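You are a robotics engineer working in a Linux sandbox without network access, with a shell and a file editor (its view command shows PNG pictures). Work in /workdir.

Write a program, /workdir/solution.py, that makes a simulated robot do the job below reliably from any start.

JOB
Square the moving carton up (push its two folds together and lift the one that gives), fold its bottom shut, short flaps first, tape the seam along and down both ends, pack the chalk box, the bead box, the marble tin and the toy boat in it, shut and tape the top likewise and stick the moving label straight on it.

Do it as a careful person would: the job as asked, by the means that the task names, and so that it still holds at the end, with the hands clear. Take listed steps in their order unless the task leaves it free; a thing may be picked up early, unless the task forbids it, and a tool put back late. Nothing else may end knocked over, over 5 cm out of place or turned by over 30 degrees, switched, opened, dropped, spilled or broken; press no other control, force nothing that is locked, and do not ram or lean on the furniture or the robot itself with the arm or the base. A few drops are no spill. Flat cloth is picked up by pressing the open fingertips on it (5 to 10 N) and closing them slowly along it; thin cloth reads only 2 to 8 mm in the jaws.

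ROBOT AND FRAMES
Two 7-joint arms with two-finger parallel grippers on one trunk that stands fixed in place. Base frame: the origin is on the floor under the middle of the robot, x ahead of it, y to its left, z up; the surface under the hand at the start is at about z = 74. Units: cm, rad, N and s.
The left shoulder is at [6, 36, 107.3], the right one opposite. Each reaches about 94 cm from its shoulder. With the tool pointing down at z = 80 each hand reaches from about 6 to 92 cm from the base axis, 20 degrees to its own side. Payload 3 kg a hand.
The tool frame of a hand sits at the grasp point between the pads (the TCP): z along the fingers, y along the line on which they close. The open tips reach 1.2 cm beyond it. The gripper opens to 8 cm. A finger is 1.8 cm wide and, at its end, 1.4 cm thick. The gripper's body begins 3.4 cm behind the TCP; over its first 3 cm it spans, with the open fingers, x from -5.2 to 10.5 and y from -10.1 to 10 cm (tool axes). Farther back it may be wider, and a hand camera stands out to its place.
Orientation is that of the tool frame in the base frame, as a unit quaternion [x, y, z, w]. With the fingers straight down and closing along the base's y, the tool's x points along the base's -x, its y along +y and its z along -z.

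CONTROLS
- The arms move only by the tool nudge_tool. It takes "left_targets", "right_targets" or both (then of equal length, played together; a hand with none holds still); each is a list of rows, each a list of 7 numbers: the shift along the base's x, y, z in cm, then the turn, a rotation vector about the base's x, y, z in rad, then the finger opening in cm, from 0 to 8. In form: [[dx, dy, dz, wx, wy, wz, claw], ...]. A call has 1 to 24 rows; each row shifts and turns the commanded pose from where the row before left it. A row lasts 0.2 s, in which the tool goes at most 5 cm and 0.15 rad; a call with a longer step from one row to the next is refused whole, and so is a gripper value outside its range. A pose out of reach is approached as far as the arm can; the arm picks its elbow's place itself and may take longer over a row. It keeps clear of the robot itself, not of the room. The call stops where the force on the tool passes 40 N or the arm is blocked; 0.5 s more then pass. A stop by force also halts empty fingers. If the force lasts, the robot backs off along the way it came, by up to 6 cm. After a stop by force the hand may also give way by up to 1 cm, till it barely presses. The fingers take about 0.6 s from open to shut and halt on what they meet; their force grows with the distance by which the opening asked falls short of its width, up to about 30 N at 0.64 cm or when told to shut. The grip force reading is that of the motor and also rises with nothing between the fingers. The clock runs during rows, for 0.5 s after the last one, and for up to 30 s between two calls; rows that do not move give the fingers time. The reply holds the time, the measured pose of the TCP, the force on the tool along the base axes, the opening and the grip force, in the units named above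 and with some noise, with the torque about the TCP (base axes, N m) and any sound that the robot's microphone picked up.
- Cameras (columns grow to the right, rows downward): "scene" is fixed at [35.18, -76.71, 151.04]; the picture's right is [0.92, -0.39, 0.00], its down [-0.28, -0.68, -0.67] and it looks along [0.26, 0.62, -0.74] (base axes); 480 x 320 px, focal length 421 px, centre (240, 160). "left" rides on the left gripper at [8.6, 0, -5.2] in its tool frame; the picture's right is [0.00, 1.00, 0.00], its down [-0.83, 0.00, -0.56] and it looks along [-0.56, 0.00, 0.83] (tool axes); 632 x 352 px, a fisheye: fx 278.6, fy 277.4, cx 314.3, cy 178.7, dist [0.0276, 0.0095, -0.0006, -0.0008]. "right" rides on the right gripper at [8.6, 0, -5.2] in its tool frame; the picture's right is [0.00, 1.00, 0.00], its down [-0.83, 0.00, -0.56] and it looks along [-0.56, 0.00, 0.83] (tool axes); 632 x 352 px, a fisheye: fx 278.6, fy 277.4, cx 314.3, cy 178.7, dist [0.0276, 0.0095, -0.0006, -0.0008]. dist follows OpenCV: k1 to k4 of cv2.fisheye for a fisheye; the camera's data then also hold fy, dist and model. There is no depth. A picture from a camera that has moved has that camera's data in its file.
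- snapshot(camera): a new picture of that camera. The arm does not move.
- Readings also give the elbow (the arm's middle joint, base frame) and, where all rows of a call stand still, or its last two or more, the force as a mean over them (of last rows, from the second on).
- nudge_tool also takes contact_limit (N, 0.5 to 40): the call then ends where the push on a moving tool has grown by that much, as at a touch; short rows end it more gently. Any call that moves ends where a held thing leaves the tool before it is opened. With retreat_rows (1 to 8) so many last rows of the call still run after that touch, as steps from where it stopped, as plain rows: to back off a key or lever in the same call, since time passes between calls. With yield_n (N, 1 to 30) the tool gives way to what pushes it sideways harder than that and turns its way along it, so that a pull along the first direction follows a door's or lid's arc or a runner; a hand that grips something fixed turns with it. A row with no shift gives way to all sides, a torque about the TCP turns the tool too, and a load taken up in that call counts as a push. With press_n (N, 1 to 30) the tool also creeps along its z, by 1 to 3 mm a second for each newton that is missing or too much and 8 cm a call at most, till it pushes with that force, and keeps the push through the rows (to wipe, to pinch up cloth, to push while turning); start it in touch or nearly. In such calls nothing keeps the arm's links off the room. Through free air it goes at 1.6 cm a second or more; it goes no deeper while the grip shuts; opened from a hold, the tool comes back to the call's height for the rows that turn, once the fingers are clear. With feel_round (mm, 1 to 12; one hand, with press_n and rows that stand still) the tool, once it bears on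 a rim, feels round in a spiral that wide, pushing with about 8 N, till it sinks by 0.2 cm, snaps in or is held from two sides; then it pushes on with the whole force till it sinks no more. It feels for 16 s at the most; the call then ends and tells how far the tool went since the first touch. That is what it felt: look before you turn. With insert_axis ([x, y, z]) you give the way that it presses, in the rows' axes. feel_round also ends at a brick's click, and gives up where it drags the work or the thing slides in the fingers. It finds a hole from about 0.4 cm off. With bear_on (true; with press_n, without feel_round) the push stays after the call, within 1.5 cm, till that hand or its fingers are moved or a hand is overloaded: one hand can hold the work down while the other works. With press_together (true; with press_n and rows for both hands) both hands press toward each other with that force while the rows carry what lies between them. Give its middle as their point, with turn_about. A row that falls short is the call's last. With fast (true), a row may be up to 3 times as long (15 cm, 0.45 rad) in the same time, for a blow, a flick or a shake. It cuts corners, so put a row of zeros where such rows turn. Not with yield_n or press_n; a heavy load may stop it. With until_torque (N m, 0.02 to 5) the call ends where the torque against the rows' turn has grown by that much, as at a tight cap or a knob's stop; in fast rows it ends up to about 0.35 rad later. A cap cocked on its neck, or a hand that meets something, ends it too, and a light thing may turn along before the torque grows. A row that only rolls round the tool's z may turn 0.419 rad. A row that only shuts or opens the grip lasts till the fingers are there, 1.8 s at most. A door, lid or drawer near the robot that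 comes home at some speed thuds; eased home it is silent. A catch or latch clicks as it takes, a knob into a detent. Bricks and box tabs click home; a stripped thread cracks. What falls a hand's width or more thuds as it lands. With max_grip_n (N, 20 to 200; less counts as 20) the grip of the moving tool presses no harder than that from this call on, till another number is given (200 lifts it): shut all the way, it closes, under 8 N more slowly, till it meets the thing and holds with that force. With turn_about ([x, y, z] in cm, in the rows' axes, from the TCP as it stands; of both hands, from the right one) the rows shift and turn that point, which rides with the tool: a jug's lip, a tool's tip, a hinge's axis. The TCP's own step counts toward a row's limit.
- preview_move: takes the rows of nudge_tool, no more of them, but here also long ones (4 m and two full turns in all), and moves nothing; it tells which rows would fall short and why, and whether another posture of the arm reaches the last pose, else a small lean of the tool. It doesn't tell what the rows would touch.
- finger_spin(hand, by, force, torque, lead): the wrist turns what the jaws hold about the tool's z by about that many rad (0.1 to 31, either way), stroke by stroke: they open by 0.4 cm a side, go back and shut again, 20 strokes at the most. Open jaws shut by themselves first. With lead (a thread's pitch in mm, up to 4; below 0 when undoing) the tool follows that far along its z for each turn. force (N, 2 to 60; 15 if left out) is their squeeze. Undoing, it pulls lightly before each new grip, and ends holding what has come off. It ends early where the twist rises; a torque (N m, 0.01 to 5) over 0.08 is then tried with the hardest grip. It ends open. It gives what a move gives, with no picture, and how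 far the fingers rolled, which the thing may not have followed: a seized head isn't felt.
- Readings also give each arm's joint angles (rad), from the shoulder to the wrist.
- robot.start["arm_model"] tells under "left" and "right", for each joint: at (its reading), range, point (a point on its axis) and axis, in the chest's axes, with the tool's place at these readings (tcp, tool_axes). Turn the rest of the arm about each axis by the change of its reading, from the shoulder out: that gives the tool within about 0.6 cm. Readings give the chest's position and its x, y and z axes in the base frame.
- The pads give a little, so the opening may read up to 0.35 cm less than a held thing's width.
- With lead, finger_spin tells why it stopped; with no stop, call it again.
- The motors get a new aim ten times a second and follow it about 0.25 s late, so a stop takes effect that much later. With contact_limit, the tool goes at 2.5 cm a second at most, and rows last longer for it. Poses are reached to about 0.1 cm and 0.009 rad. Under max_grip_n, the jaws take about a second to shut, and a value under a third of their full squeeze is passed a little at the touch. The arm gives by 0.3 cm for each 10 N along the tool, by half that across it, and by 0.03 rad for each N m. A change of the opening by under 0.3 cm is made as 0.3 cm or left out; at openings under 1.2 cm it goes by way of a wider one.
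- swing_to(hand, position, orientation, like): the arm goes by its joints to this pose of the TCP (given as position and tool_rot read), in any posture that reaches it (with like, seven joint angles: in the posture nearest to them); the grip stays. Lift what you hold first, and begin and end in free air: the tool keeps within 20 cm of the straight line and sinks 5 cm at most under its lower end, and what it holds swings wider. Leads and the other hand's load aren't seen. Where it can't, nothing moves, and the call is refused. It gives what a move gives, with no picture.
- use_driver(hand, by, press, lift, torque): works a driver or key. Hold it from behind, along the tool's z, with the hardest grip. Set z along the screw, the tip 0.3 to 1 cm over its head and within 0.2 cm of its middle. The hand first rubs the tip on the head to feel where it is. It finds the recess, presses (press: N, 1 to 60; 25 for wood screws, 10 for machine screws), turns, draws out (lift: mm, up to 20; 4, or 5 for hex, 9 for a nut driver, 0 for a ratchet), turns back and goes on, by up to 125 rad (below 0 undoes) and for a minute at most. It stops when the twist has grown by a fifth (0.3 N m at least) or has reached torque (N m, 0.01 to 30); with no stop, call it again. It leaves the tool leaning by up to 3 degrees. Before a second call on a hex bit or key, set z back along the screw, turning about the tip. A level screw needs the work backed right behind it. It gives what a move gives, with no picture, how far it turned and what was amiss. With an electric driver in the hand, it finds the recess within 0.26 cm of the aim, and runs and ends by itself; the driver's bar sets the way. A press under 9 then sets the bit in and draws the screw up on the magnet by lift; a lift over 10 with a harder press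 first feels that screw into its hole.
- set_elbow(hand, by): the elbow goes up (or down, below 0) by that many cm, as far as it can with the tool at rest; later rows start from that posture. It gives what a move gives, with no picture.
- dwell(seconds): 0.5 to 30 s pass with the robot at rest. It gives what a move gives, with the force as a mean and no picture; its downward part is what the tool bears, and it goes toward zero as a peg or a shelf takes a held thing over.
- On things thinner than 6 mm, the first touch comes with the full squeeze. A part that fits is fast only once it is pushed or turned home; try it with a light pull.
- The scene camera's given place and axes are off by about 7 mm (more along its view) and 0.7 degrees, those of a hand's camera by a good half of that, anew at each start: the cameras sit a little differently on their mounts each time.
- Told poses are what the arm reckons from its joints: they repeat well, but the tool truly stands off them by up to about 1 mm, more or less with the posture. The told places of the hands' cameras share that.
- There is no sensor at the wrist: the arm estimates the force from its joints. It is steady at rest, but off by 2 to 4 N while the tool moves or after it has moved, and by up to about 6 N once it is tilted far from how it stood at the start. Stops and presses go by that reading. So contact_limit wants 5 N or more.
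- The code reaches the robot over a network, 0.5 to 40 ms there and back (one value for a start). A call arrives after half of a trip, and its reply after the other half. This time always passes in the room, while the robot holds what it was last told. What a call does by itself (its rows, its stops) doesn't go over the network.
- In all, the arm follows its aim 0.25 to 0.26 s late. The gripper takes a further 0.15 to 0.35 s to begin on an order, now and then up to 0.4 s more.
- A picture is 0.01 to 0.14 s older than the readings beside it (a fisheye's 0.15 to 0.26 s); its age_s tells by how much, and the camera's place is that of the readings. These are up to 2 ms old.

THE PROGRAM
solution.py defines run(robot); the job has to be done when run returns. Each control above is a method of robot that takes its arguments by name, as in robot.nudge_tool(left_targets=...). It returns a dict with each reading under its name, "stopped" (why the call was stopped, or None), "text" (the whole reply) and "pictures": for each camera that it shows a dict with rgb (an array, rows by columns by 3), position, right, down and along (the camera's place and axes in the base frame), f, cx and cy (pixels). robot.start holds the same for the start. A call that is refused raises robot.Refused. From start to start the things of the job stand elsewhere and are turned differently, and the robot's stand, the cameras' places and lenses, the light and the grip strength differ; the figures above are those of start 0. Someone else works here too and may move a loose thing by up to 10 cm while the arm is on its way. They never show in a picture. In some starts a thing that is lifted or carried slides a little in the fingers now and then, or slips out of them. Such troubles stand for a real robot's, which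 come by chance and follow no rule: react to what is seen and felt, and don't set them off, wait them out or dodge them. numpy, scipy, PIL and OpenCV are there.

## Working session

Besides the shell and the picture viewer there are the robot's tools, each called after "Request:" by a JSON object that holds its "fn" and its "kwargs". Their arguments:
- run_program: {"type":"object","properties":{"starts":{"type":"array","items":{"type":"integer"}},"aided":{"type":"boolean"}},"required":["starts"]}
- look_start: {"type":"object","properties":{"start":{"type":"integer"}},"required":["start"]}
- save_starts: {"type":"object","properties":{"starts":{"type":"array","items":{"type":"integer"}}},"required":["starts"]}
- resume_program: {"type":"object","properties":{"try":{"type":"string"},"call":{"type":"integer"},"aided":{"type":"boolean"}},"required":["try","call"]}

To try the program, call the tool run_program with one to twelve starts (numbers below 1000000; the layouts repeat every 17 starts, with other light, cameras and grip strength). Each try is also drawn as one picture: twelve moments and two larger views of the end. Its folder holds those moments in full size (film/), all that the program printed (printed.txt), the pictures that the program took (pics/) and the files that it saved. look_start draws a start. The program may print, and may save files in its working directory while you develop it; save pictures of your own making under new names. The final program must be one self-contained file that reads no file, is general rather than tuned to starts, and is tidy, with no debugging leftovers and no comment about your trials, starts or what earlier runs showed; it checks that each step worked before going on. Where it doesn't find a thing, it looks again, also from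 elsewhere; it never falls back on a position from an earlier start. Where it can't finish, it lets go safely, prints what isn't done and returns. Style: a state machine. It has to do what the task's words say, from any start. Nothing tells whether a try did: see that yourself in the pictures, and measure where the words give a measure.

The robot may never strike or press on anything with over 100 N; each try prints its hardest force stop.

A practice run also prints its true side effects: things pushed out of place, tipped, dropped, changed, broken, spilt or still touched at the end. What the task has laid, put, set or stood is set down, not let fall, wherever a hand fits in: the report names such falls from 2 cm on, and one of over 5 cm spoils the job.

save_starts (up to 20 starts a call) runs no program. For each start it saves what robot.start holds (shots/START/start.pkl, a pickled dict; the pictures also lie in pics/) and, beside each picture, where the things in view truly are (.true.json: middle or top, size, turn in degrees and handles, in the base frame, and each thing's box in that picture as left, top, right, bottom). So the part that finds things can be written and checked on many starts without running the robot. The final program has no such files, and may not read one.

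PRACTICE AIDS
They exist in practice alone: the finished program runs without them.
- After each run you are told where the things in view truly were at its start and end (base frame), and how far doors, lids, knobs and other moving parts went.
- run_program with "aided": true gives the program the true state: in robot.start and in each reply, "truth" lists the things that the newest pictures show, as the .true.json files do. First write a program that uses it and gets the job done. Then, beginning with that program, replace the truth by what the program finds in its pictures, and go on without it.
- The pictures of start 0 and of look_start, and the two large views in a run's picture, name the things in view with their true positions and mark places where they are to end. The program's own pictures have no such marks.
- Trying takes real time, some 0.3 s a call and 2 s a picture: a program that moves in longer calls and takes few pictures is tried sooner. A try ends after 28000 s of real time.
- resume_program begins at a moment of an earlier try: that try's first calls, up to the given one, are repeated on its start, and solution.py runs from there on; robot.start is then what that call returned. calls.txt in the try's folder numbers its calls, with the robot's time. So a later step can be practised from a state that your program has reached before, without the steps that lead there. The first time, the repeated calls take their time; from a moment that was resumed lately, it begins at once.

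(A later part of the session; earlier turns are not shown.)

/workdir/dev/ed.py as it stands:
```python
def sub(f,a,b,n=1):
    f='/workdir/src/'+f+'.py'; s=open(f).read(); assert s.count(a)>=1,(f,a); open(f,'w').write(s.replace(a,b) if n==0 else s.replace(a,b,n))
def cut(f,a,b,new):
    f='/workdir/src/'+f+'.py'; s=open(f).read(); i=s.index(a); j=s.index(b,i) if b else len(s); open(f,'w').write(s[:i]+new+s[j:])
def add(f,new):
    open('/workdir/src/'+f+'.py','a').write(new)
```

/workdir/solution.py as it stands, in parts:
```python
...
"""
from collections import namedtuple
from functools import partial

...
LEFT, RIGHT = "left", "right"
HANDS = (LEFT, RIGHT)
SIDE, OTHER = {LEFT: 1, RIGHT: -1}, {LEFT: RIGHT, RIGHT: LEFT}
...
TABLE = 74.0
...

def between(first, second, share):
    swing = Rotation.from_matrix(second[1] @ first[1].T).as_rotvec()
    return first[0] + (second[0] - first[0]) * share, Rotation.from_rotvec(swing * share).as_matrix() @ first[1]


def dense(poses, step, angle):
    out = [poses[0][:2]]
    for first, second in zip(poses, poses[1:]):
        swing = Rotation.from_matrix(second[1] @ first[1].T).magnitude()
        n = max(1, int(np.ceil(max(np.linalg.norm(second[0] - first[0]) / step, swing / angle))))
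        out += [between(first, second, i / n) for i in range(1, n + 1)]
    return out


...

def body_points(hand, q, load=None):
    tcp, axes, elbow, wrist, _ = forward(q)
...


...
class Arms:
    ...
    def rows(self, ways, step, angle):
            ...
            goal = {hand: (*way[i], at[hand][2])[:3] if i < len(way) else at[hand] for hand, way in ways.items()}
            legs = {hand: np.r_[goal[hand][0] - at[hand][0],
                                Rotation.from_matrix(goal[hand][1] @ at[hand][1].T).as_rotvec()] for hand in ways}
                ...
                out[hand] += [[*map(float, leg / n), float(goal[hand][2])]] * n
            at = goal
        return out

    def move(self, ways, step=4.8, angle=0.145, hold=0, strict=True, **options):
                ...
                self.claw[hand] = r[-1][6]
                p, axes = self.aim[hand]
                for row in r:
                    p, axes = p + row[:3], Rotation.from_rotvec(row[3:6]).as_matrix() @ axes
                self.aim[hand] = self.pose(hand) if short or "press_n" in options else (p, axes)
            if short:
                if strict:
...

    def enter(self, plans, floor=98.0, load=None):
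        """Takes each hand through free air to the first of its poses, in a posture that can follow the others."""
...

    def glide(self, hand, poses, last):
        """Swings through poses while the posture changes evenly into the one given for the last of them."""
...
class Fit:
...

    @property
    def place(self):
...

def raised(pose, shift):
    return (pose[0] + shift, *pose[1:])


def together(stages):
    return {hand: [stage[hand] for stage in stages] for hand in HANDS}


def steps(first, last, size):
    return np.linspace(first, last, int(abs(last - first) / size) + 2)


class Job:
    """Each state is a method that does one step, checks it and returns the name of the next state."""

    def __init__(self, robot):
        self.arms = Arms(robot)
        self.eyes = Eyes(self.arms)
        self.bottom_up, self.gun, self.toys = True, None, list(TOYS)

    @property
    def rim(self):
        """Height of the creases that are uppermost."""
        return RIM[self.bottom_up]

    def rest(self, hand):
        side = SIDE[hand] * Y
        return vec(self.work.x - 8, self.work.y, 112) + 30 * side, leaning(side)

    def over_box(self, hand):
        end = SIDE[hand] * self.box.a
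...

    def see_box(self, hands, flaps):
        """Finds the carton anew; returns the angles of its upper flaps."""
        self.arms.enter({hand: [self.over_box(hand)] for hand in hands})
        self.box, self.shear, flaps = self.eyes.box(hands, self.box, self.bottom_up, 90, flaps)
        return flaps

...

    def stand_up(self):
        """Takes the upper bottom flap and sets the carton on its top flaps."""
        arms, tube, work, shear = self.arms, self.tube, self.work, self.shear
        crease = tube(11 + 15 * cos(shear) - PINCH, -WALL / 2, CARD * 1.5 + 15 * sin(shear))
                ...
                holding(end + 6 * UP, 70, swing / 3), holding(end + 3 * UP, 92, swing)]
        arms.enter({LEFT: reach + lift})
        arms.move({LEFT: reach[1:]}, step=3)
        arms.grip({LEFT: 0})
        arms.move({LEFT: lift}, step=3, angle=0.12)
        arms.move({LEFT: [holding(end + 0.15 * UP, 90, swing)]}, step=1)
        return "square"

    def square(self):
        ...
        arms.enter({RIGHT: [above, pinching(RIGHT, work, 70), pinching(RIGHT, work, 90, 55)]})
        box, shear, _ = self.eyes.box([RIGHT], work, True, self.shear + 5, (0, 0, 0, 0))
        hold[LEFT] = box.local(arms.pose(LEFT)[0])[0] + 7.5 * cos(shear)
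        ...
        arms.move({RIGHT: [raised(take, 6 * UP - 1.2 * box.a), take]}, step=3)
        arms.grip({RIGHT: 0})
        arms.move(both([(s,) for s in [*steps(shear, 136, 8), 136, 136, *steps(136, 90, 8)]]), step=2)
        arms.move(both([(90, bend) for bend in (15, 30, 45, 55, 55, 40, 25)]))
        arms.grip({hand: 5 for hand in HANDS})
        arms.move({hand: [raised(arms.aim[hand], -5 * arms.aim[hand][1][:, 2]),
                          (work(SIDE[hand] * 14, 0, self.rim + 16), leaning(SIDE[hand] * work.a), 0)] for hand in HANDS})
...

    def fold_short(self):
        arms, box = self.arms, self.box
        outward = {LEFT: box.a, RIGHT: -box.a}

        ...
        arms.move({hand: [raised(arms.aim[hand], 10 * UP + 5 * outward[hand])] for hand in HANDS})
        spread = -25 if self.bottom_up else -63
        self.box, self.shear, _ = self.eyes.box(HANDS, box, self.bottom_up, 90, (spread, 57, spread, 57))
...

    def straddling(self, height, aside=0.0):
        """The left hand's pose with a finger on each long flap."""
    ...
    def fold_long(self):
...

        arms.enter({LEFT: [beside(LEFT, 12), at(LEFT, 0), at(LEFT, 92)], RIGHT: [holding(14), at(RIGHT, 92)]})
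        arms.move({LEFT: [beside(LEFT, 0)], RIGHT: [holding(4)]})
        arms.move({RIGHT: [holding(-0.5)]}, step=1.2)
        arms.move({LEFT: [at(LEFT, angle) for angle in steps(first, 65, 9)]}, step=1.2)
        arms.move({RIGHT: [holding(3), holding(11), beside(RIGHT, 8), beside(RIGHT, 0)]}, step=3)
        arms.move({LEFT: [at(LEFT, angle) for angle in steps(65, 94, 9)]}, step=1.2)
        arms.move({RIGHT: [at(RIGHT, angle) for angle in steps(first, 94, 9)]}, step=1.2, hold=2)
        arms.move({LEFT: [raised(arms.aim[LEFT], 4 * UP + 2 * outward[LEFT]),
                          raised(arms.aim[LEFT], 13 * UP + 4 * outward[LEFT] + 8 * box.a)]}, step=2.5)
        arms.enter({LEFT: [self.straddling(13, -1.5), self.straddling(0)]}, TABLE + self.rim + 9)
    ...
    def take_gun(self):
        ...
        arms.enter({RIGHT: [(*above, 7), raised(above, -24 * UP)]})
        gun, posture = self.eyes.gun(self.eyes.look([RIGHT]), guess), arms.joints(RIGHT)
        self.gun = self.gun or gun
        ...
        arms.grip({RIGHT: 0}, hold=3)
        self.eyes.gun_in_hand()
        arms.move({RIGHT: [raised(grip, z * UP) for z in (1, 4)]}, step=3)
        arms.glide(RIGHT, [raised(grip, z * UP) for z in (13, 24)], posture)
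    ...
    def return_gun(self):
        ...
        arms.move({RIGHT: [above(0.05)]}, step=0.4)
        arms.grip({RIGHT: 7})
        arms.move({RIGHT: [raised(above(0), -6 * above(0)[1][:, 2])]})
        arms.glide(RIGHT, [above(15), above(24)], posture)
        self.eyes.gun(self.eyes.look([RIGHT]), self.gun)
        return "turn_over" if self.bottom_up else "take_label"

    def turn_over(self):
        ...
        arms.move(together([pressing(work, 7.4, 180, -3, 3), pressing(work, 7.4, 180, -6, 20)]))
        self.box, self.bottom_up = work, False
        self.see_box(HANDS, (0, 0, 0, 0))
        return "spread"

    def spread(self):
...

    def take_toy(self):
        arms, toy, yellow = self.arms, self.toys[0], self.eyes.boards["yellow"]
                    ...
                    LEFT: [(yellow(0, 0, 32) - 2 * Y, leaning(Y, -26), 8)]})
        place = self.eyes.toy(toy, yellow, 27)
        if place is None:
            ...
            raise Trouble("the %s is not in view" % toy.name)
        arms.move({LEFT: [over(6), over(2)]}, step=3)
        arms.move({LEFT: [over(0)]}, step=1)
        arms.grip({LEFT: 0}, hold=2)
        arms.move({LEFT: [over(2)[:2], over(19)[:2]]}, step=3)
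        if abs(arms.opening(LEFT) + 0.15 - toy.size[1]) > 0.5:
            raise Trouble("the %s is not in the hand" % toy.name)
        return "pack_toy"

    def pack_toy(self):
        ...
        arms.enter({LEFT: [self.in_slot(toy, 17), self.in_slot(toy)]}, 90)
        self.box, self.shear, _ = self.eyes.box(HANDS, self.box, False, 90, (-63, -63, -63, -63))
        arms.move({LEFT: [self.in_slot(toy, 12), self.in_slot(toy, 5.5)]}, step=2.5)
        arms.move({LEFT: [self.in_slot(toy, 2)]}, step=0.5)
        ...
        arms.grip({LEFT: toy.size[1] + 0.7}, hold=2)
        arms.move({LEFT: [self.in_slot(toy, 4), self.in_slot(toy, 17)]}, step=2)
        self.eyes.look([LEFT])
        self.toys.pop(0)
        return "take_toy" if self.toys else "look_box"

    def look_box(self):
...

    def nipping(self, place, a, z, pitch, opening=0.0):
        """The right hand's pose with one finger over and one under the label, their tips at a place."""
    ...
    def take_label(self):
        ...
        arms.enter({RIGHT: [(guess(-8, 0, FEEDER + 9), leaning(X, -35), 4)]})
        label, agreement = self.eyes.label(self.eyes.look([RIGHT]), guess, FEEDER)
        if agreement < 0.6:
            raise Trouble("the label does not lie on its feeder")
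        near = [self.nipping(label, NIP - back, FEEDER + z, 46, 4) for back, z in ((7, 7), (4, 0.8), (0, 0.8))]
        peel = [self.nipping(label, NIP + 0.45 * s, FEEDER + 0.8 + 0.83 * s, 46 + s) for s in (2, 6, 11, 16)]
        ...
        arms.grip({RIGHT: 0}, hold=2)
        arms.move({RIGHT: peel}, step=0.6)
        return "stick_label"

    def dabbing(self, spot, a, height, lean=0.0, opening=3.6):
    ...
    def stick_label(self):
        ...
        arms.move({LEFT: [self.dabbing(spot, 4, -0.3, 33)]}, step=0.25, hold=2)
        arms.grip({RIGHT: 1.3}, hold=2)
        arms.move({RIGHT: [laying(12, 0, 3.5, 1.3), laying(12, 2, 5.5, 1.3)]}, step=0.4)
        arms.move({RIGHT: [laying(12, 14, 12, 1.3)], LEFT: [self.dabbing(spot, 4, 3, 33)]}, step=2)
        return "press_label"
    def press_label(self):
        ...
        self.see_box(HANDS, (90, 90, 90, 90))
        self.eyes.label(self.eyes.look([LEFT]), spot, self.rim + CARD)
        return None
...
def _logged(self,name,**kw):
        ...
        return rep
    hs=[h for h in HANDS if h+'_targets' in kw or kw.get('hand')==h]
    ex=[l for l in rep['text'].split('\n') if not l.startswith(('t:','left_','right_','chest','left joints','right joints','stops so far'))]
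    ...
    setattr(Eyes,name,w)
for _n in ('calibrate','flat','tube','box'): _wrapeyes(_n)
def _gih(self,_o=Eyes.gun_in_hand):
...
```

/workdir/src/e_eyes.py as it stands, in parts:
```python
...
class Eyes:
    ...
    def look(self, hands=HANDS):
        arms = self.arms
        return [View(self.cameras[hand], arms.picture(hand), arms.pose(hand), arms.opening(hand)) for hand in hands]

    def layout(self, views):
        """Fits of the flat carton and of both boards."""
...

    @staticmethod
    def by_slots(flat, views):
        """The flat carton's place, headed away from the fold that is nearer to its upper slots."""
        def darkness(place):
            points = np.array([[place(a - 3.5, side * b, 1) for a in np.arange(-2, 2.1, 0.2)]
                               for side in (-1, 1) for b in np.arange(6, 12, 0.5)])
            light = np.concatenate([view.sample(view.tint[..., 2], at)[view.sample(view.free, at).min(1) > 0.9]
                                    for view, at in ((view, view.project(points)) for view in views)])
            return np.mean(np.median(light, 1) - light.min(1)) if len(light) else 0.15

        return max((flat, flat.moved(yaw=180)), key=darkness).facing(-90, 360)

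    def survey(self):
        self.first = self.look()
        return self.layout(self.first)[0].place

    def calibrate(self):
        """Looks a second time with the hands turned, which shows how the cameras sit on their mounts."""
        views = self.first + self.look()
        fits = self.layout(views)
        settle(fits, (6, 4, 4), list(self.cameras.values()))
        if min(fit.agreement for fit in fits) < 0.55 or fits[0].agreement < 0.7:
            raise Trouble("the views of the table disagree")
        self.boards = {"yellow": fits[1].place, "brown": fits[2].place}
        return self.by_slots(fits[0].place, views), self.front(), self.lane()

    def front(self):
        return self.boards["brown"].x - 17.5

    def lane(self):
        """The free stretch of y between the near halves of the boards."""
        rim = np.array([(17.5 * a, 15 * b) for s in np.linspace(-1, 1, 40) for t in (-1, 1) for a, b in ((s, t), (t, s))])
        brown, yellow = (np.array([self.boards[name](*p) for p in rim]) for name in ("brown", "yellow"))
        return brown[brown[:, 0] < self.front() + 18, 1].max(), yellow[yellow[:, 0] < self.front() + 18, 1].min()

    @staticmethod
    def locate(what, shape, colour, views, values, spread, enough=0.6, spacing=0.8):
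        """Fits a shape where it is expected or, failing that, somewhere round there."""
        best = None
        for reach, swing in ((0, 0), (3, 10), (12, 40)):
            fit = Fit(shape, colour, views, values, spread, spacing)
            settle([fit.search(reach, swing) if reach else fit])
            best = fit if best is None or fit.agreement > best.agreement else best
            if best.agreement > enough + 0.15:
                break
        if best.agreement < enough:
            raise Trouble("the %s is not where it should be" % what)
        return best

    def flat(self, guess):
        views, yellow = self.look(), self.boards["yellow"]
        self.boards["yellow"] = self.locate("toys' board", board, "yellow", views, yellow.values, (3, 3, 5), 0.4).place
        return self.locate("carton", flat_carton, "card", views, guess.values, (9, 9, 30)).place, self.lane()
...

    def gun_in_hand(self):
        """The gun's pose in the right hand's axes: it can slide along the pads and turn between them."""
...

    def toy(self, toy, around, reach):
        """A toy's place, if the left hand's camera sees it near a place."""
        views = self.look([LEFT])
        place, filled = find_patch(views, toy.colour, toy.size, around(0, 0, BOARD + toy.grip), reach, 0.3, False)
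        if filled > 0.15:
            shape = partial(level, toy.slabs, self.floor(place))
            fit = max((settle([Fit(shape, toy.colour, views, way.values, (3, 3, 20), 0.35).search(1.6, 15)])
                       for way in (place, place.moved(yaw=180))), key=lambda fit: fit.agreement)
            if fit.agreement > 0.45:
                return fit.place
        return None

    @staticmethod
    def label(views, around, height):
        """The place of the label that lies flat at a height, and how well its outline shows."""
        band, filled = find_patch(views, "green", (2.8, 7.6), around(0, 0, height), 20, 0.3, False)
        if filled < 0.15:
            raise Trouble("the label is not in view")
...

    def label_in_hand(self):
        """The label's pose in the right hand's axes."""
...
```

View /workdir/tmp/m.png

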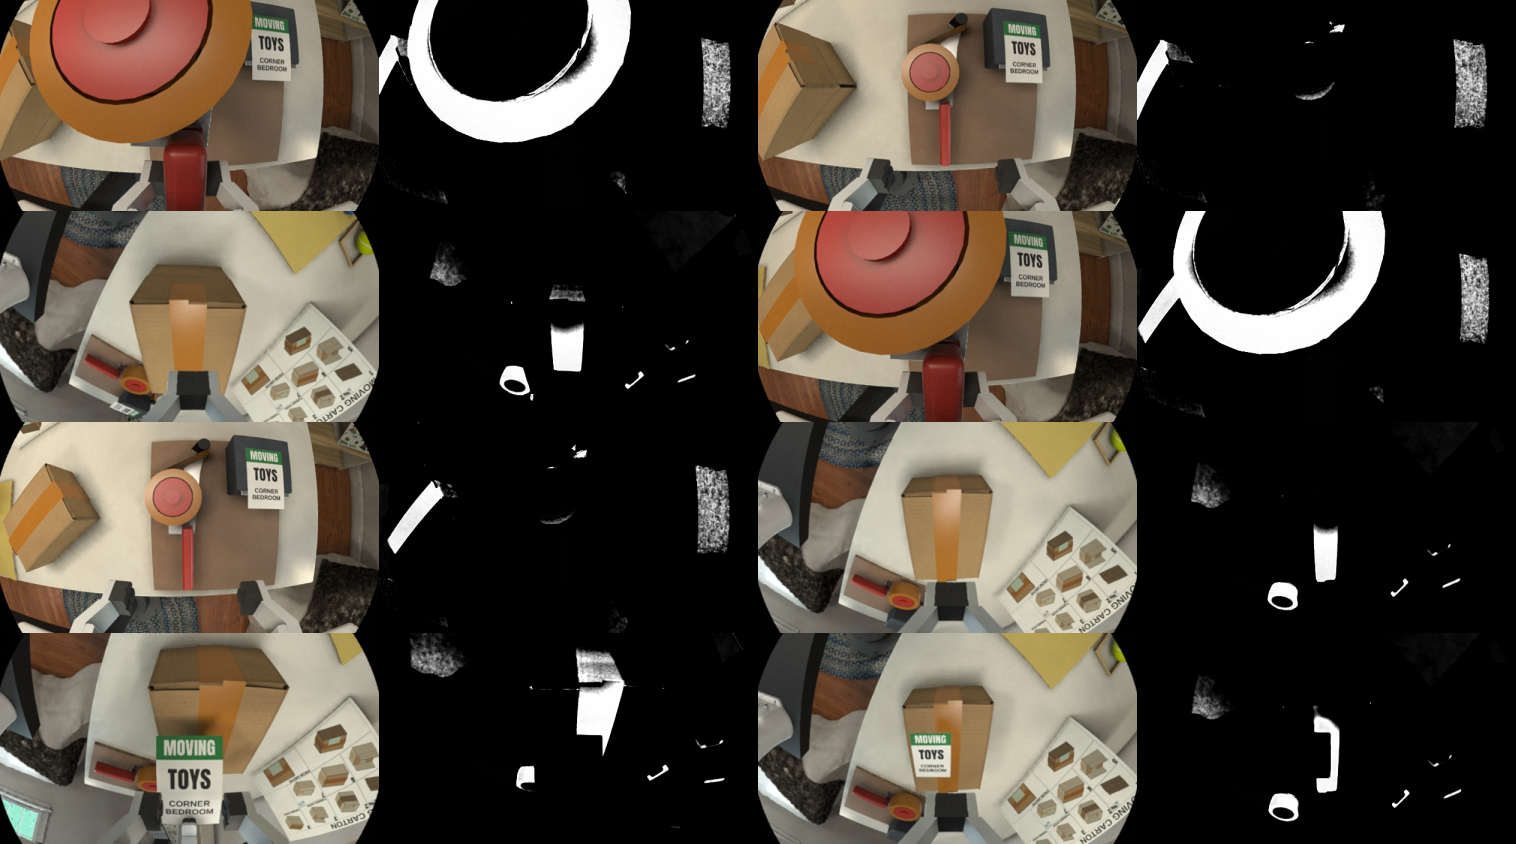

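```bash
cd /workdir && cp -r src tmp/src_059 && cat > tmp/e.py <<'E'
exec(open('/workdir/dev/ed.py').read())
# ---------- geometry
sub('a_geom','from collections import namedtuple','from collections import Counter, namedtuple')
sub('a_geom','''def between(first, second, share):
    swing = Rotation.from_matrix(second[1] @ first[1].T).as_rotvec()
    return first[0] + (second[0] - first[0]) * share, Rotation.from_rotvec(swing * share).as_matrix() @ first[1]


def dense(poses, step, angle):
    out = [poses[0][:2]]
    for first, second in zip(poses, poses[1:]):
        swing = Rotation.from_matrix(second[1] @ first[1].T).magnitude()
        n = max(1, int(np.ceil(max(np.linalg.norm(second[0] - first[0]) / step, swing / angle))))
        out += [between(first, second, i / n) for i in range(1, n + 1)]
    return out
''','''def raised(pose, shift):
    return (pose[0] + shift, *pose[1:])


def withdrawn(pose, distance):
    return raised(pose, -distance * pose[1][:, 2])


def leg(first, second):
    """The shift and the rotation vector from one pose to another."""
    return np.r_[second[0] - first[0], Rotation.from_matrix(second[1] @ first[1].T).as_rotvec()]


def advanced(pose, by):
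    return pose[0] + by[:3], Rotation.from_rotvec(by[3:6]).as_matrix() @ pose[1]


def pieces(by, step, angle):
    return max(1, int(np.ceil(max(np.linalg.norm(by[:3]) / step, np.linalg.norm(by[3:]) / angle) - 1e-6)))


def dense(poses, step, angle):
    out = [poses[0][:2]]
    for first, second in zip(poses, poses[1:]):
        by = leg(first, second)
        n = pieces(by, step, angle)
        out += [advanced(first, by * i / n) for i in range(1, n + 1)]
    return out
''')
sub('p_job','''def raised(pose, shift):
    return (pose[0] + shift, *pose[1:])


''','')
sub('b_kin','''def body_points(''','''def best_ease(hand, poses):
    choices = postures(hand, poses[0], 60)
    return follow(hand, choices, poses)[0].max() if len(choices) else -np.inf


def body_points(''')
# ---------- arms
cut('c_arms','            legs = {hand: np.r_[','            at = goal','''            legs = {hand: leg(at[hand], goal[hand]) for hand in ways}
            n = max(pieces(by, step, angle) for by in legs.values())
            for hand, by in legs.items():
                out[hand] += [[*map(float, by / n), float(goal[hand][2])]] * n
''')
sub('c_arms','''                p, axes = self.aim[hand]
                for row in r:
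                    p, axes = p + row[:3], Rotation.from_rotvec(row[3:6]).as_matrix() @ axes
                self.aim[hand] = self.pose(hand) if short or "press_n" in options else (p, axes)
''','''                self.aim[hand] = self.pose(hand) if short else reduce(advanced, r, self.aim[hand])
''')
sub('a_geom','import partial','import partial, reduce')
cut('c_arms','    def enter(','    def glide(','''    def reaches(self, hand, poses):
        """Whether the joints let the arm follow some poses from here when it picks its elbow's place itself."""
        poses = [self.aim[hand], *(poses[round(i)] for i in np.linspace(0, len(poses) - 1, min(len(poses), 24)))]
        rows = [[*map(float, leg(first, second)), self.claw[hand]] for first, second in zip(poses, poses[1:])]
        try:
            text = self.call("preview_move", **{hand + "_targets": rows})["text"]
        except self.robot.Refused:
            return True
        return "at its end" not in text and "stretched" not in text

    def openings(self, hand, poses):
        """A few unlike postures from which to follow some poses, the best first. None stands for a plain move."""
        now, choices = self.joints(hand), postures(hand, poses[0])
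        if not len(choices):
            raise Trouble("a place is out of the %s arm's reach" % hand)
        room, found = follow(hand, choices, poses)[0], []
        if follow(hand, now[None], [self.aim[hand], *poses])[0][0] >= min(0.15, room.max() - 0.05):
            found = [None] * self.reaches(hand, poses)
        score = np.minimum(room, 0.4) - 0.03 * np.abs(choices - now).sum(1)
        for i in np.argsort(-score):
            if room[i] > min(0.05, room.max() - 0.1) and all(q is None or np.linalg.norm(q - choices[i]) > 0.9 for q in found):
                found.append(choices[i])
        return found[:3]

    def enter(self, plans, floor=98.0, load=None):
        """Takes each hand through free air to the first of its poses, in a posture that can follow the others."""
        def plainly(hands):
            if self.move({hand: plans[hand][:1] for hand in hands}, strict=False):
                return True
            if self.readings["stopped"]:
                raise Trouble("something is in the way of the arms")
            return False

        goals = {hand: self.openings(hand, poses) for hand, poses in plans.items()}
        if all(found[0] is None for found in goals.values()) and plainly(plans):
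            return
        for hand, poses in plans.items():
            for goal in goals[hand]:
                if goal is not None:
                    self.route(hand, goal, floor, load)
                if plainly([hand]) and (goal is None or len(poses) == 1 or self.reaches(hand, poses[1:])):
                    break
            if np.linalg.norm(self.pose(hand)[0] - poses[0][0]) > 1:
                raise Trouble("the %s arm does not get to its place" % hand)

''')
# ---------- eyes
cut('e_eyes','    def layout(','    def layout(','''    def seek(self, hands, find):
        """Finds something in new pictures. Where it does not show, the hands look again from other places."""
        home = {hand: self.arms.aim[hand] for hand in hands}
        for shift in ((-4, 3, 4), (4, -3, 9), (-6, -5, 14), None):
            try:
                return find(self.look(hands))
            except Trouble:
                if shift is None:
                    raise
                self.arms.move({hand: [raised(home[hand], shift)] for hand in hands}, strict=False)

''')
cut('e_eyes','    def flat(self','    def gun_in_hand','''    def lying(self, hands, fold):
        """The place of the lying carton's left fold, and how far it is open."""
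        def find(views):
            fit = self.locate("carton", lying_carton, "card", views, [(*fold.values, shear) for shear in (2, 20, 46)],
                              (5, 5, 15, 5))
            if len(hands) > 1:
                self.boards["yellow"] = self.locate("toys' board", board, "yellow", views, [self.boards["yellow"].values],
                                                    (3, 3, 5), 0.4).place
            return fit.place, fit.values[3]

        return self.seek(hands, find)

    def box(self, hands, guess, bottom_up, shear, flaps):
        """The place of the standing carton, and the angle between its walls."""
        fit = self.seek(hands, lambda views: self.locate("carton", partial(standing_carton, bottom_up), "card", views,
                                                         [(*guess.values, shear, *flaps)], (3, 3, 10, 10, *[15] * 4), 0.4))
        return fit.place, fit.values[3]

    def gun(self, around, reach):
        def find(views):
            handle, _ = find_patch(views, "red", (13, 2.6), around(0, 0, GUN_HEIGHT + 1), reach, 0.4)
            return self.either_way("tape gun", partial(level, GUN, GUN_HEIGHT), "red", views, handle, 3.9, 0.6).place

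        return self.seek([RIGHT], find)

''')
cut('e_eyes','    @staticmethod\n    def locate(','    def lying(','''    @staticmethod
    def locate(what, shape, colour, views, guesses, spread, enough=0.6):
        """Fits a shape where it is expected or, failing that, somewhere round there."""
        fits = []
        for reach, swing in ((0, 0), (3, 10), (12, 40)):
            for values in guesses:
                fit = Fit(shape, colour, views, values, spread)
                fits.append(settle([fit.search(reach, swing) if reach else fit]))
            best = max(fits, key=lambda fit: fit.agreement)
            if best.agreement > enough + 0.1:
                break
        if best.agreement < enough:
            raise Trouble("the %s is not where it should be" % what)
        return best

    @staticmethod
    def either_way(what, shape, colour, views, patch, offset, enough):
        """Fits a small level shape whose origin lies an offset ahead of a patch, which may be headed either way."""
        fits = [Fit(shape, colour, views, way.moved(a=offset).values, (3, 3, 15), 0.4)
                for way in (patch, patch.moved(yaw=180))]
        best = max((settle([fit.search(1.6, 15)]) for fit in fits), key=lambda fit: fit.agreement)
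        if best.agreement < enough:
            raise Trouble("the %s is not in view" % what)
        return best

''')
cut('e_eyes','    def toy(self','    def label_in_hand','''    def toy(self, toy, around, reach):
        def find(views):
            patch, _ = find_patch(views, toy.colour, toy.size, around(0, 0, BOARD + toy.grip), reach, 0.3, False)
            return self.either_way(toy.name, partial(level, toy.slabs, self.floor(patch)), toy.colour, views, patch, 0,
                                   0.5).place

        return self.seek([LEFT], find)

    def label(self, hand, around, height):
        """The place of the label that lies flat at a height."""
        def find(views):
            band, _ = find_patch(views, "green", (2.8, 7.6), around(0, 0, height), 20, 0.3, False)
            return self.either_way("label", partial(level, LABEL, height), "label", views, band, -4.3, 0.55).place

        return self.seek([hand], find)

''')
sub('e_eyes','''        return self.by_slots(fits[0].place, views), self.front(), self.lane()''','''        return self.by_slots(fits[0].place, views)''')
# ---------- job
cut('p_job','class Job:','    @property','''# After trouble in a state: the hands that draw back, and the state to go on with.
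RECOVERY = {"place_flat": (HANDS, "check_flat"), "open_up": (HANDS, "check_flat"), "stand_up": (HANDS, "check_flat"),
            "square": ([RIGHT], "square"), "fold_short": (HANDS, "check_open"), "fold_long": (HANDS, "check_open"),
            "take_gun": ([RIGHT], "take_gun"), "tape": ([RIGHT], "tape"), "return_gun": ([RIGHT], "return_gun"),
            "take_toy": ([LEFT], "take_toy"), "pack_toy": ([LEFT], "pack_toy")}


class Job:
    """Each state is a method that does one step, checks it and returns the name of the next state."""

    def __init__(self, robot):
        self.arms = Arms(robot)
        self.eyes = Eyes(self.arms)
        self.bottom_up, self.toys, self.troubles = True, list(TOYS), Counter()
        self.short_folded = self.long_folded = False
        self.gun = self.load = None

    def step(self, state):
        try:
            return getattr(self, state)()
        except (Trouble, self.arms.robot.Refused) as trouble:
            print("In %s: %s" % (state, trouble))
        self.troubles[state] += 1
        hands, again = RECOVERY.get(state, (HANDS, state))
        self.draw_back(hands)
        return again if self.troubles[state] < 3 else None

    def draw_back(self, hands):
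        """Lifts hands clear of the carton. They keep what they carry, and let go of anything else."""
        arms = self.arms
        for hand in hands:
            if hand != self.load and arms.claw[hand] == 0 and arms.opening(hand) > 0.15:
                arms.grip({hand: min(8, arms.opening(hand) + 3)}, strict=False)
        back = {hand: withdrawn(arms.aim[hand], 0 if hand == self.load else 5) for hand in hands}
        arms.move({hand: [pose, raised(pose, max(0, TABLE + RIM[True] + 13 - pose[0][2]) * UP)]
                   for hand, pose in back.items()}, step=2, strict=False)

''')
cut('p_job','    def rest(self','    def over_box','')
cut('p_job','    def see_box(','    @staticmethod','''    def see_box(self, hands, flaps):
        self.arms.enter({hand: [self.over_box(hand)] for hand in hands})
        self.box, self.shear = self.eyes.box(hands, self.box, self.bottom_up, 90, flaps)

''')
cut('p_job','    def survey(','    def stand_up(','''    def survey(self):
        arms, farther = self.arms, self.troubles["survey"] * vec(-4, 0, 4)
        arms.enter({hand: [(vec(48, 22 * SIDE[hand], 116) + farther, leaning(-X, -12))] for hand in HANDS})
        flat = self.eyes.survey()
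        arms.enter({hand: [raised(pose, farther)] for hand, pose in self.over_flat(Place(flat.x - 3, flat.y, -90), 30, 17).items()})
        self.fold = self.eyes.calibrate().moved(a=-18.5)
        return "place_flat"

    def place_flat(self):
        """Slides the flat carton to where a finger fits beside each fold; it may have to push the toys' board aside."""
        arms, flat, (low, high) = self.arms, self.fold.moved(a=18.5), self.eyes.lane()
        goal = Place(self.eyes.front() + 5, low + 18.5 + np.clip((high - low - 37) / 2, FINGER_ROOM, 5), -90)
        swing, way = np.clip(wrap(goal.yaw - flat.yaw), -90, 90), [flat]
        if abs(swing) > 8:
            turning = Place(goal.x, max(goal.y, low + 23), flat.yaw)
            way += [turning.moved(yaw=angle) for angle in steps(0, swing, 8)]
        if high - goal.y - 18.5 < FINGER_ROOM + 0.5:
            way += [goal, goal.moved(a=-FINGER_ROOM - 0.8)]
        line = [place.moved(yaw=swing - np.clip(swing, -40, 40)) for place in way + [goal]]
        way = together([self.over_flat(place, 0.65) for place in line])
        arms.enter({hand: [raised(way[hand][0], 14 * UP), *way[hand]] for hand in HANDS})
        arms.move(together([self.over_flat(line[0], 2)]))
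        arms.move(together([self.over_flat(line[0], 0.65)]), step=0.3)
        arms.move({hand: way[hand][1:] for hand in HANDS}, step=2, angle=0.1, hold=1)
        arms.move(together([self.over_flat(line[-1], 10)]))
        self.fold = goal.moved(a=-18.5)
        return "check_flat"

    def check_flat(self):
        arms, eyes = self.arms, self.eyes
        arms.enter({hand: [pose] for hand, pose in self.over_flat(self.fold.moved(a=18.5), 24, 19).items()})
        self.fold, self.shear = eyes.lying(HANDS, self.fold)
        fold, (low, high), front = self.fold, eyes.lane(), eyes.front()
        x, y = max(front + 8, 58), max(low + 17.5, min(-4, high - 25))
        self.work = Place(x, y, bearing(vec(x, y, 0) - SHOULDER) + 95 - (x - 55) * 0.15)
        if self.shear > 36:
            return "stand_up"
        if min(high - fold.y, fold.y - 37 - low) > 2 and abs(fold.yaw + 90) < 6 and abs(fold(18.5)[0] - front - 5) < 3:
            return "open_up"
        self.troubles["placing"] += 1
        if self.troubles["placing"] > 3:
            raise Trouble("the carton does not stay where there is room to open it")
        return "place_flat"

    def open_up(self):
        """Pushes the two folds together, so that the right one rises, and takes it on till the walls are past square.

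        The left hand has to lean away from the rising wall; the carton slides right so that it stays off the toys.
        """
        arms, start = self.arms, self.fold
        aside, ahead = max(0, 13.5 - (self.eyes.lane()[1] - start.y)), max(0, 54 - start.x)
        body = np.array([[-4.3, 0, -5.2], [-4.3, 0, -8.7]])

        def poses(angle, squeeze, lower=0.0, share=0.0):
            at = start.moved(aside * share * np.interp(angle, [30, 55], [0, 1]), ahead * share - 1.3)
            lean = np.clip(angle - 46, 0, 28)
            axes, height = leaning(-at.a, lean), np.interp(angle, [10, 25], [0.25, 0.55]) + 2.3 * sin(lean)
            corners = at.local(at(0, 0, height - CARD) + body @ axes.T)
            fold = CARD * sin(angle) + max(0, *(corners[:, 0] - corners[:, 2] * cos(angle) / sin(angle)))
            right = fold + 22 + 15 * cos(angle) + CARD * sin(angle) + lower * max(0, -cos(angle))
            return (touching(at(squeeze, 0, height), axes, vec(-0.9, 0, 1.2), 5),
                    touching(at(right - squeeze, 0, max(0.4, 0.28 + 15 * sin(angle) - lower)),
                             turn(at.b, 5) @ leaning(-at.a), vec(0.9, 0, 1.2), 5))

        def play(stages, **options):
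            arms.move(dict(zip(HANDS, zip(*(poses(*stage) for stage in stages)))), **options)

        def check(least):
            if min(-SIDE[hand] * arms.force(hand) @ start.a for hand in HANDS) < least:
                raise Trouble("a finger missed its fold")

        seat = self.shear if self.shear > 9 else 2
        beside = poses(seat, -0.65, 3 * (seat > 2))
        arms.move({hand: [raised(pose, z * UP) for z in (9, 3, 1.5)] for hand, pose in zip(HANDS, beside)})
        if seat == 2:
            play([(2, -0.65), (2, 0)], step=0.3)
            play([(2, 1.1), (5, 1.1)], step=0.13)
            check(10)
            play([(10, 0.8), (15, 0.55), (25, 0.35), (35, 0.2), (44, 0.1), (35, 0), (25, 0), (14, -0.3), (12, -0.8)], step=0.8)
            seat = 12
        play([(seat, -0.8, 3), (seat, 0.3, 3), (seat + 8, 0.3, 2.6)], step=0.4)
        play([(angle, 0.15, 2.4, np.interp(angle, [seat + 18, 52 + seat / 4], [0, 1])) for angle in steps(seat + 13, 75, 6)], step=0.9)
        play([(angle, 0.2, 2.4, 1) for angle in (80, 85, 90, 95, 100, 104)], step=0.6, hold=6)
        play([(angle, 0, 2.4, 1) for angle in range(100, 49, -10)] + [(44, -0.3, 2.4, 1)], step=1.5)
        self.fold = start.moved(a=0.8 * aside, b=ahead)
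        arms.move({LEFT: [raised(arms.aim[LEFT], 12 * UP), (self.fold(-8, 0, 32), leaning(Y, -10))],
                   RIGHT: [raised(arms.aim[RIGHT], 12 * UP), raised(arms.aim[RIGHT], 26 * UP + 6 * start.a)]}, strict=False)
        self.fold, self.shear = self.eyes.lying([LEFT], self.fold)
        if self.shear < 36:
            raise Trouble("the carton did not stay open")
        return "stand_up"

''')
sub('p_job','self.arms, self.tube, self.work, self.shear','self.arms, self.fold, self.work, self.shear')
sub('p_job','''        arms.enter({LEFT: reach + lift})
        arms.move({LEFT: reach[1:]}, step=3)
        arms.grip({LEFT: 0})
''','''        arms.enter({RIGHT: [(work(-24, 6, 38), leaning(-work.a))], LEFT: reach + lift})
        arms.move({LEFT: reach[1:]}, step=3)
        self.pinch(LEFT)
''')
sub('p_job','''    def stand_up(''','''    def pinch(self, hand):
        self.arms.grip({hand: 0})
        if not 0.12 < self.arms.opening(hand) < 0.7:
            raise Trouble("the %s hand has no flap between its fingers" % hand)

    def stand_up(''')
sub('p_job','''        return "square"
''','''        self.pinch(LEFT)
        return "square"
''')
sub('p_job','''        box, shear, _ = self.eyes.box([RIGHT]''','''        box, shear = self.eyes.box([RIGHT]''')
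sub('p_job','''        arms.grip({RIGHT: 0})
        arms.move(both''','''        self.pinch(RIGHT)
        arms.move(both''')
cut('p_job','''        arms.move({hand: [raised(arms.aim[hand], -5 *''','''    def fold_short''','''        arms.move({hand: [withdrawn(arms.aim[hand], 5)] for hand in HANDS})
        self.box = work
        return "check_open"

    def check_open(self):
        """Finds the carton whose upper end is to be shut, and goes on with the flaps that are next."""
        out = -25 if self.bottom_up else -63
        long, short = 42 if self.long_folded else out, 57 if self.short_folded else 0 if self.bottom_up else out
        self.see_box(HANDS, (long, short, long, short))
        if abs(self.shear - 90) > 9:
            raise Trouble("the carton is not square")
        return "fold_long" if self.short_folded else "fold_short"

''')
cut('p_job','''        spread = -25 if self.bottom_up''','''    def straddling''','''        self.short_folded = True
        return "check_open"

''')
cut('p_job','''        arms.enter({LEFT: [beside(LEFT, 12)''','''        arms.move({LEFT: [at(LEFT, angle) for angle in steps(65''','''        arms.enter({LEFT: [beside(LEFT, 12), at(LEFT, 0), at(LEFT, 92)], RIGHT: [holding(14), at(RIGHT, 92)]})
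        if not self.long_folded:
            arms.move({LEFT: [beside(LEFT, 0)], RIGHT: [holding(4)]})
            arms.move({RIGHT: [holding(-0.5)]}, step=1.2)
        arms.move({LEFT: [beside(LEFT, 0), *(at(LEFT, angle) for angle in steps(first, 65, 9))]}, step=1.2)
        arms.move({RIGHT: [raised(arms.aim[RIGHT], 3.5 * UP), holding(11), beside(RIGHT, 8), beside(RIGHT, 0)]}, step=3)
''')
sub('p_job','''step=1.2, hold=2)
        arms.move({LEFT: [raised(arms.aim[LEFT], 4''','''step=1.2, hold=2)
        self.long_folded = True
        arms.move({LEFT: [raised(arms.aim[LEFT], 4''')
cut('p_job','''        gun, posture = self.eyes.gun(''','''        self.eyes.gun_in_hand()\n''','''        posture = arms.joints(RIGHT)
        self.gun = self.eyes.gun(guess, 24)
        arms.move({RIGHT: [(*withdrawn(compose(self.gun.pose(GUN_HEIGHT), GUN_GRIP), 9), 7)]})
        self.gun = self.eyes.gun(self.gun, 20)
        grip = compose(self.gun.pose(GUN_HEIGHT), GUN_GRIP)
        arms.move({RIGHT: [withdrawn(grip, 9), withdrawn(grip, 3)]})
        arms.move({RIGHT: [grip]}, step=1.5)
        arms.grip({RIGHT: 0}, hold=3)
        if not 1.6 < arms.opening(RIGHT) < 2.8:
            raise Trouble("the tape gun's handle is not between the fingers")
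''')
sub('p_job','''        self.eyes.gun_in_hand()
        arms.move({RIGHT: [raised(grip''','''        self.load = RIGHT
        arms.move({RIGHT: [raised(grip''')
sub('p_job','''        arms.grip({RIGHT: 7})
        arms.move({RIGHT: [raised(above(0), -6 * above(0)[1][:, 2])]})''','''        arms.grip({RIGHT: 7})
        self.load = None
        arms.move({RIGHT: [withdrawn(above(0), 6)]})''')
sub('p_job','''        self.eyes.gun(self.eyes.look([RIGHT]), self.gun)
        return "turn_over" if self.bottom_up else "take_label"
''','''        self.gun = self.eyes.gun(self.gun, 20)
        return "check_seam"

    def check_seam(self):
        self.see_box(HANDS, (90, 90, 90, 90))
        return "turn_over" if self.bottom_up else "take_label"
''')
sub('p_job','''        arms = self.arms
        self.see_box([LEFT], (90, 90, 90, 90))
        box, aloft''','''        arms = self.arms
        box, aloft''')
sub('p_job','''        self.box, self.bottom_up = work, False
        self.see_box(HANDS, (0, 0, 0, 0))
        return "spread"''','''        self.box, self.bottom_up, self.short_folded, self.long_folded = work, False, False, False
        return "spread"''')
sub('p_job','''        arms, box = self.arms, self.box
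        for half, outward''','''        self.see_box(HANDS, (0, 0, 0, 0))
        arms, box = self.arms, self.box
        for half, outward''')
cut('p_job','''        place = self.eyes.toy(toy, yellow, 27)''','''        arms.move({LEFT: [over(6)''','''        place = self.eyes.toy(toy, yellow, 30)

        def over(height, way):
            return (way(0, 0, self.eyes.floor(way) + toy.grip + height), leaning(way.a, -toy.slot[4]),
                    min(8, toy.size[1] + 2))

        def plan(way):
            return [over(12, way), over(0, way), over(19, way), self.in_slot(toy, 17), self.in_slot(toy)]

        oblong = toy.size[0] > toy.size[1]
        ways = [place.moved(yaw=yaw) for yaw in (0, 180)] if oblong else [Place(place.x, place.y, yaw) for yaw in (45, 90, 135)]
        way = max(ways, key=lambda way: min(0.4, best_ease(LEFT, plan(way))) - abs(wrap(way.yaw - 45)) / 1000)
        arms.enter({LEFT: plan(way)}, 88)
        over = partial(over, way=self.eyes.toy(toy, place, 16).facing(way.yaw, 180 if oblong else 1))
''')
sub('p_job','''        arms.move({LEFT: [over(6), over(2)]}''','''        arms.move({LEFT: [over(9), over(2)]}''')
sub('p_job','''        arms.move({LEFT: [over(2)[:2], over(19)[:2]]}, step=3)
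        if abs(arms.opening(LEFT) + 0.15 - toy.size[1]) > 0.5:
            raise Trouble("the %s is not in the hand" % toy.name)
''','''        if not self.holds(toy):
            raise Trouble("the %s is not between the fingers" % toy.name)
        self.load = LEFT
        arms.move({LEFT: [over(2)[:2], over(19)[:2]]}, step=3)
''')
sub('p_job','''    def take_toy(''','''    def holds(self, toy):
        return abs(self.arms.opening(LEFT) + 0.15 - toy.size[1]) < 0.5

    def take_toy(''')
sub('p_job','''        self.box, self.shear, _ = self.eyes.box(HANDS, self.box, False, 90, (-63, -63, -63, -63))
''','''        if not self.holds(toy):
            self.load = None
            return "take_toy"
        self.box, self.shear = self.eyes.box(HANDS, self.box, False, 90, (-63, -63, -63, -63))
''')
sub('p_job','''        arms.move({LEFT: [self.in_slot(toy, 4)''','''        self.load = None
        arms.move({LEFT: [self.in_slot(toy, 4)''')
cut('p_job','''"look_box"\n''','''    def nipping''','''"check_open"

''')
sub('p_job','''        label, agreement = self.eyes.label(self.eyes.look([RIGHT]), guess, FEEDER)
        if agreement < 0.6:
            raise Trouble("the label does not lie on its feeder")
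''','''        label = self.eyes.label(RIGHT, guess, FEEDER)
''')
sub('p_job','''        arms.move({RIGHT: peel}, step=0.6)
''','''        arms.move({RIGHT: peel}, step=0.6)
        self.load = RIGHT
''')
sub('p_job','''        arms.grip({RIGHT: 1.3}, hold=2)
''','''        arms.grip({RIGHT: 1.3}, hold=2)
        self.load = None
''')
sub('p_job','self.eyes.label(self.eyes.look([LEFT]), spot, self.rim + CARD)','self.eyes.label(LEFT, spot, self.rim + CARD)')
# ---------- dev
sub('z_dev',"('calibrate','flat','tube','box')","('calibrate','lying','box')")
sub('z_dev',"    hs=[h for h","    if name=='preview_move':\n        if 'short' in rep['text']: log('#%d preview'%NCALL[0],rep['text'][:220])\n        return rep\n    hs=[h for h")
add('z_dev',"""
def print(*a,_p=print): _p(*a); log('!!',*a)
""")
E
python3 tmp/e.py && python3 dev/mk.py && python3 -m pyflakes solution.py 2>&1 | head; sed -n '/def seek/,/def layout/p' src/e_eyes.py
```

```text
python3.13: No module named pyflakes
    def seek(self, hands, find):
        """Finds something in new pictures. Where it does not show, the hands look again from other places."""
        home = {hand: self.arms.aim[hand] for hand in hands}
        for shift in ((-4, 3, 4), (4, -3, 9), (-6, -5, 14), None):
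            try:
                return find(self.look(hands))
            except Trouble:
                if shift is None:
                    raise
                self.arms.move({hand: [raised(home[hand], shift)] for hand in hands}, strict=False)

    def layout(self, views):
```

```bash
cd /workdir && cat > tmp/e.py <<'E'
exec(open('/workdir/dev/ed.py').read())
sub('p_job','''        arms.move({hand: [withdrawn(arms.aim[hand], 5)] for hand in HANDS})
        self.box = work
''','''        self.box = work
        arms.move({hand: [withdrawn(arms.aim[hand], 5), self.over_box(hand)] for hand in HANDS}, strict=False)
''')
E
python3 tmp/e.py; grep '   fit' runs/059_start39/log.txt | awk 'NF==10{printf "%s ",$NF}'; echo; python3 dev/mk.py; cat > dev/names.py <<'E'
import ast,builtins,sys
src=open(sys.argv[1]).read(); t=ast.parse(src)
defs=set(dir(builtins))
for n in ast.walk(t):
    if isinstance(n,(ast.FunctionDef,ast.ClassDef)): defs.add(n.name)
    elif isinstance(n,ast.Name) and isinstance(n.ctx,ast.Store): defs.add(n.id)
    elif isinstance(n,ast.arg): defs.add(n.arg)
    elif isinstance(n,ast.alias): defs.add((n.asname or n.name).split('.')[0])
    elif isinstance(n,ast.ExceptHandler) and n.name: defs.add(n.name)
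used={n.id for n in ast.walk(t) if isinstance(n,ast.Name) and isinstance(n.ctx,ast.Load)}
print('undefined',used-defs)
at_s={n.attr for n in ast.walk(t) if isinstance(n,ast.Attribute) and isinstance(n.ctx,ast.Store)}|{n.name for n in ast.walk(t) if isinstance(n,ast.FunctionDef)}
own=lambda v:isinstance(v,ast.Name) and v.id in('self','arms','eyes') or isinstance(v,ast.Attribute) and v.attr in('arms','eyes')
print('no attr',{n.attr for n in ast.walk(t) if isinstance(n,ast.Attribute) and own(n.value)}-at_s)
allu=used|{n.attr for n in ast.walk(t) if isinstance(n,ast.Attribute)and isinstance(n.ctx,ast.Load)}|{n.value for n in ast.walk(t) if isinstance(n,ast.Constant) and isinstance(n.value,str)}
print('unused',{x for x in (defs|at_s)-set(dir(builtins))-allu if not x.startswith('_')})
E
python3 dev/names.py solution.py
```

```text
0.79 0.92 0.95 0.93 0.92 0.93 0.93 0.87 0.79 0.80 0.86 0.93 0.95 0.94 0.94 0.92 
undefined set()
no attr {'__dict__'}
unused {'row', 'sys', 'time', 'run', 'json'}
```

```bash
cd /workdir && sed -i 's/\*\[15\] \* 4), 0.4))/*[15] * 4), 0.55))/' src/e_eyes.py && python3 dev/mk.py && cat > dev/sum.sh <<'E'
#!/bin/bash
# sum.sh RUN : states, troubles and odd replies of each start
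for d in /workdir/runs/$1_start*; do echo "--- $(basename $d): $(grep '^==' $d/log.txt | tail -1) last $(grep '^#' $d/log.txt | tail -1 | cut -d' ' -f1,2) snaps $(grep -c snap $d/log.txt)"; awk '/^==/{s=$2} /^!!|REFUSED|Error|stopped|out of reach|preview|slid|left the|thud|leant/{print "  " s ": " $0}' $d/log.txt | sed 's/ q\[[^]]*\]//g; s/ (the readings are.*//; s/, approached as far as the arm can//; s/ (1 is at the shoulder)//' | cut -c1-${W:-190} | head -${2:-10}; done
E
chmod +x dev/sum.sh
```

```text
(no output)
```

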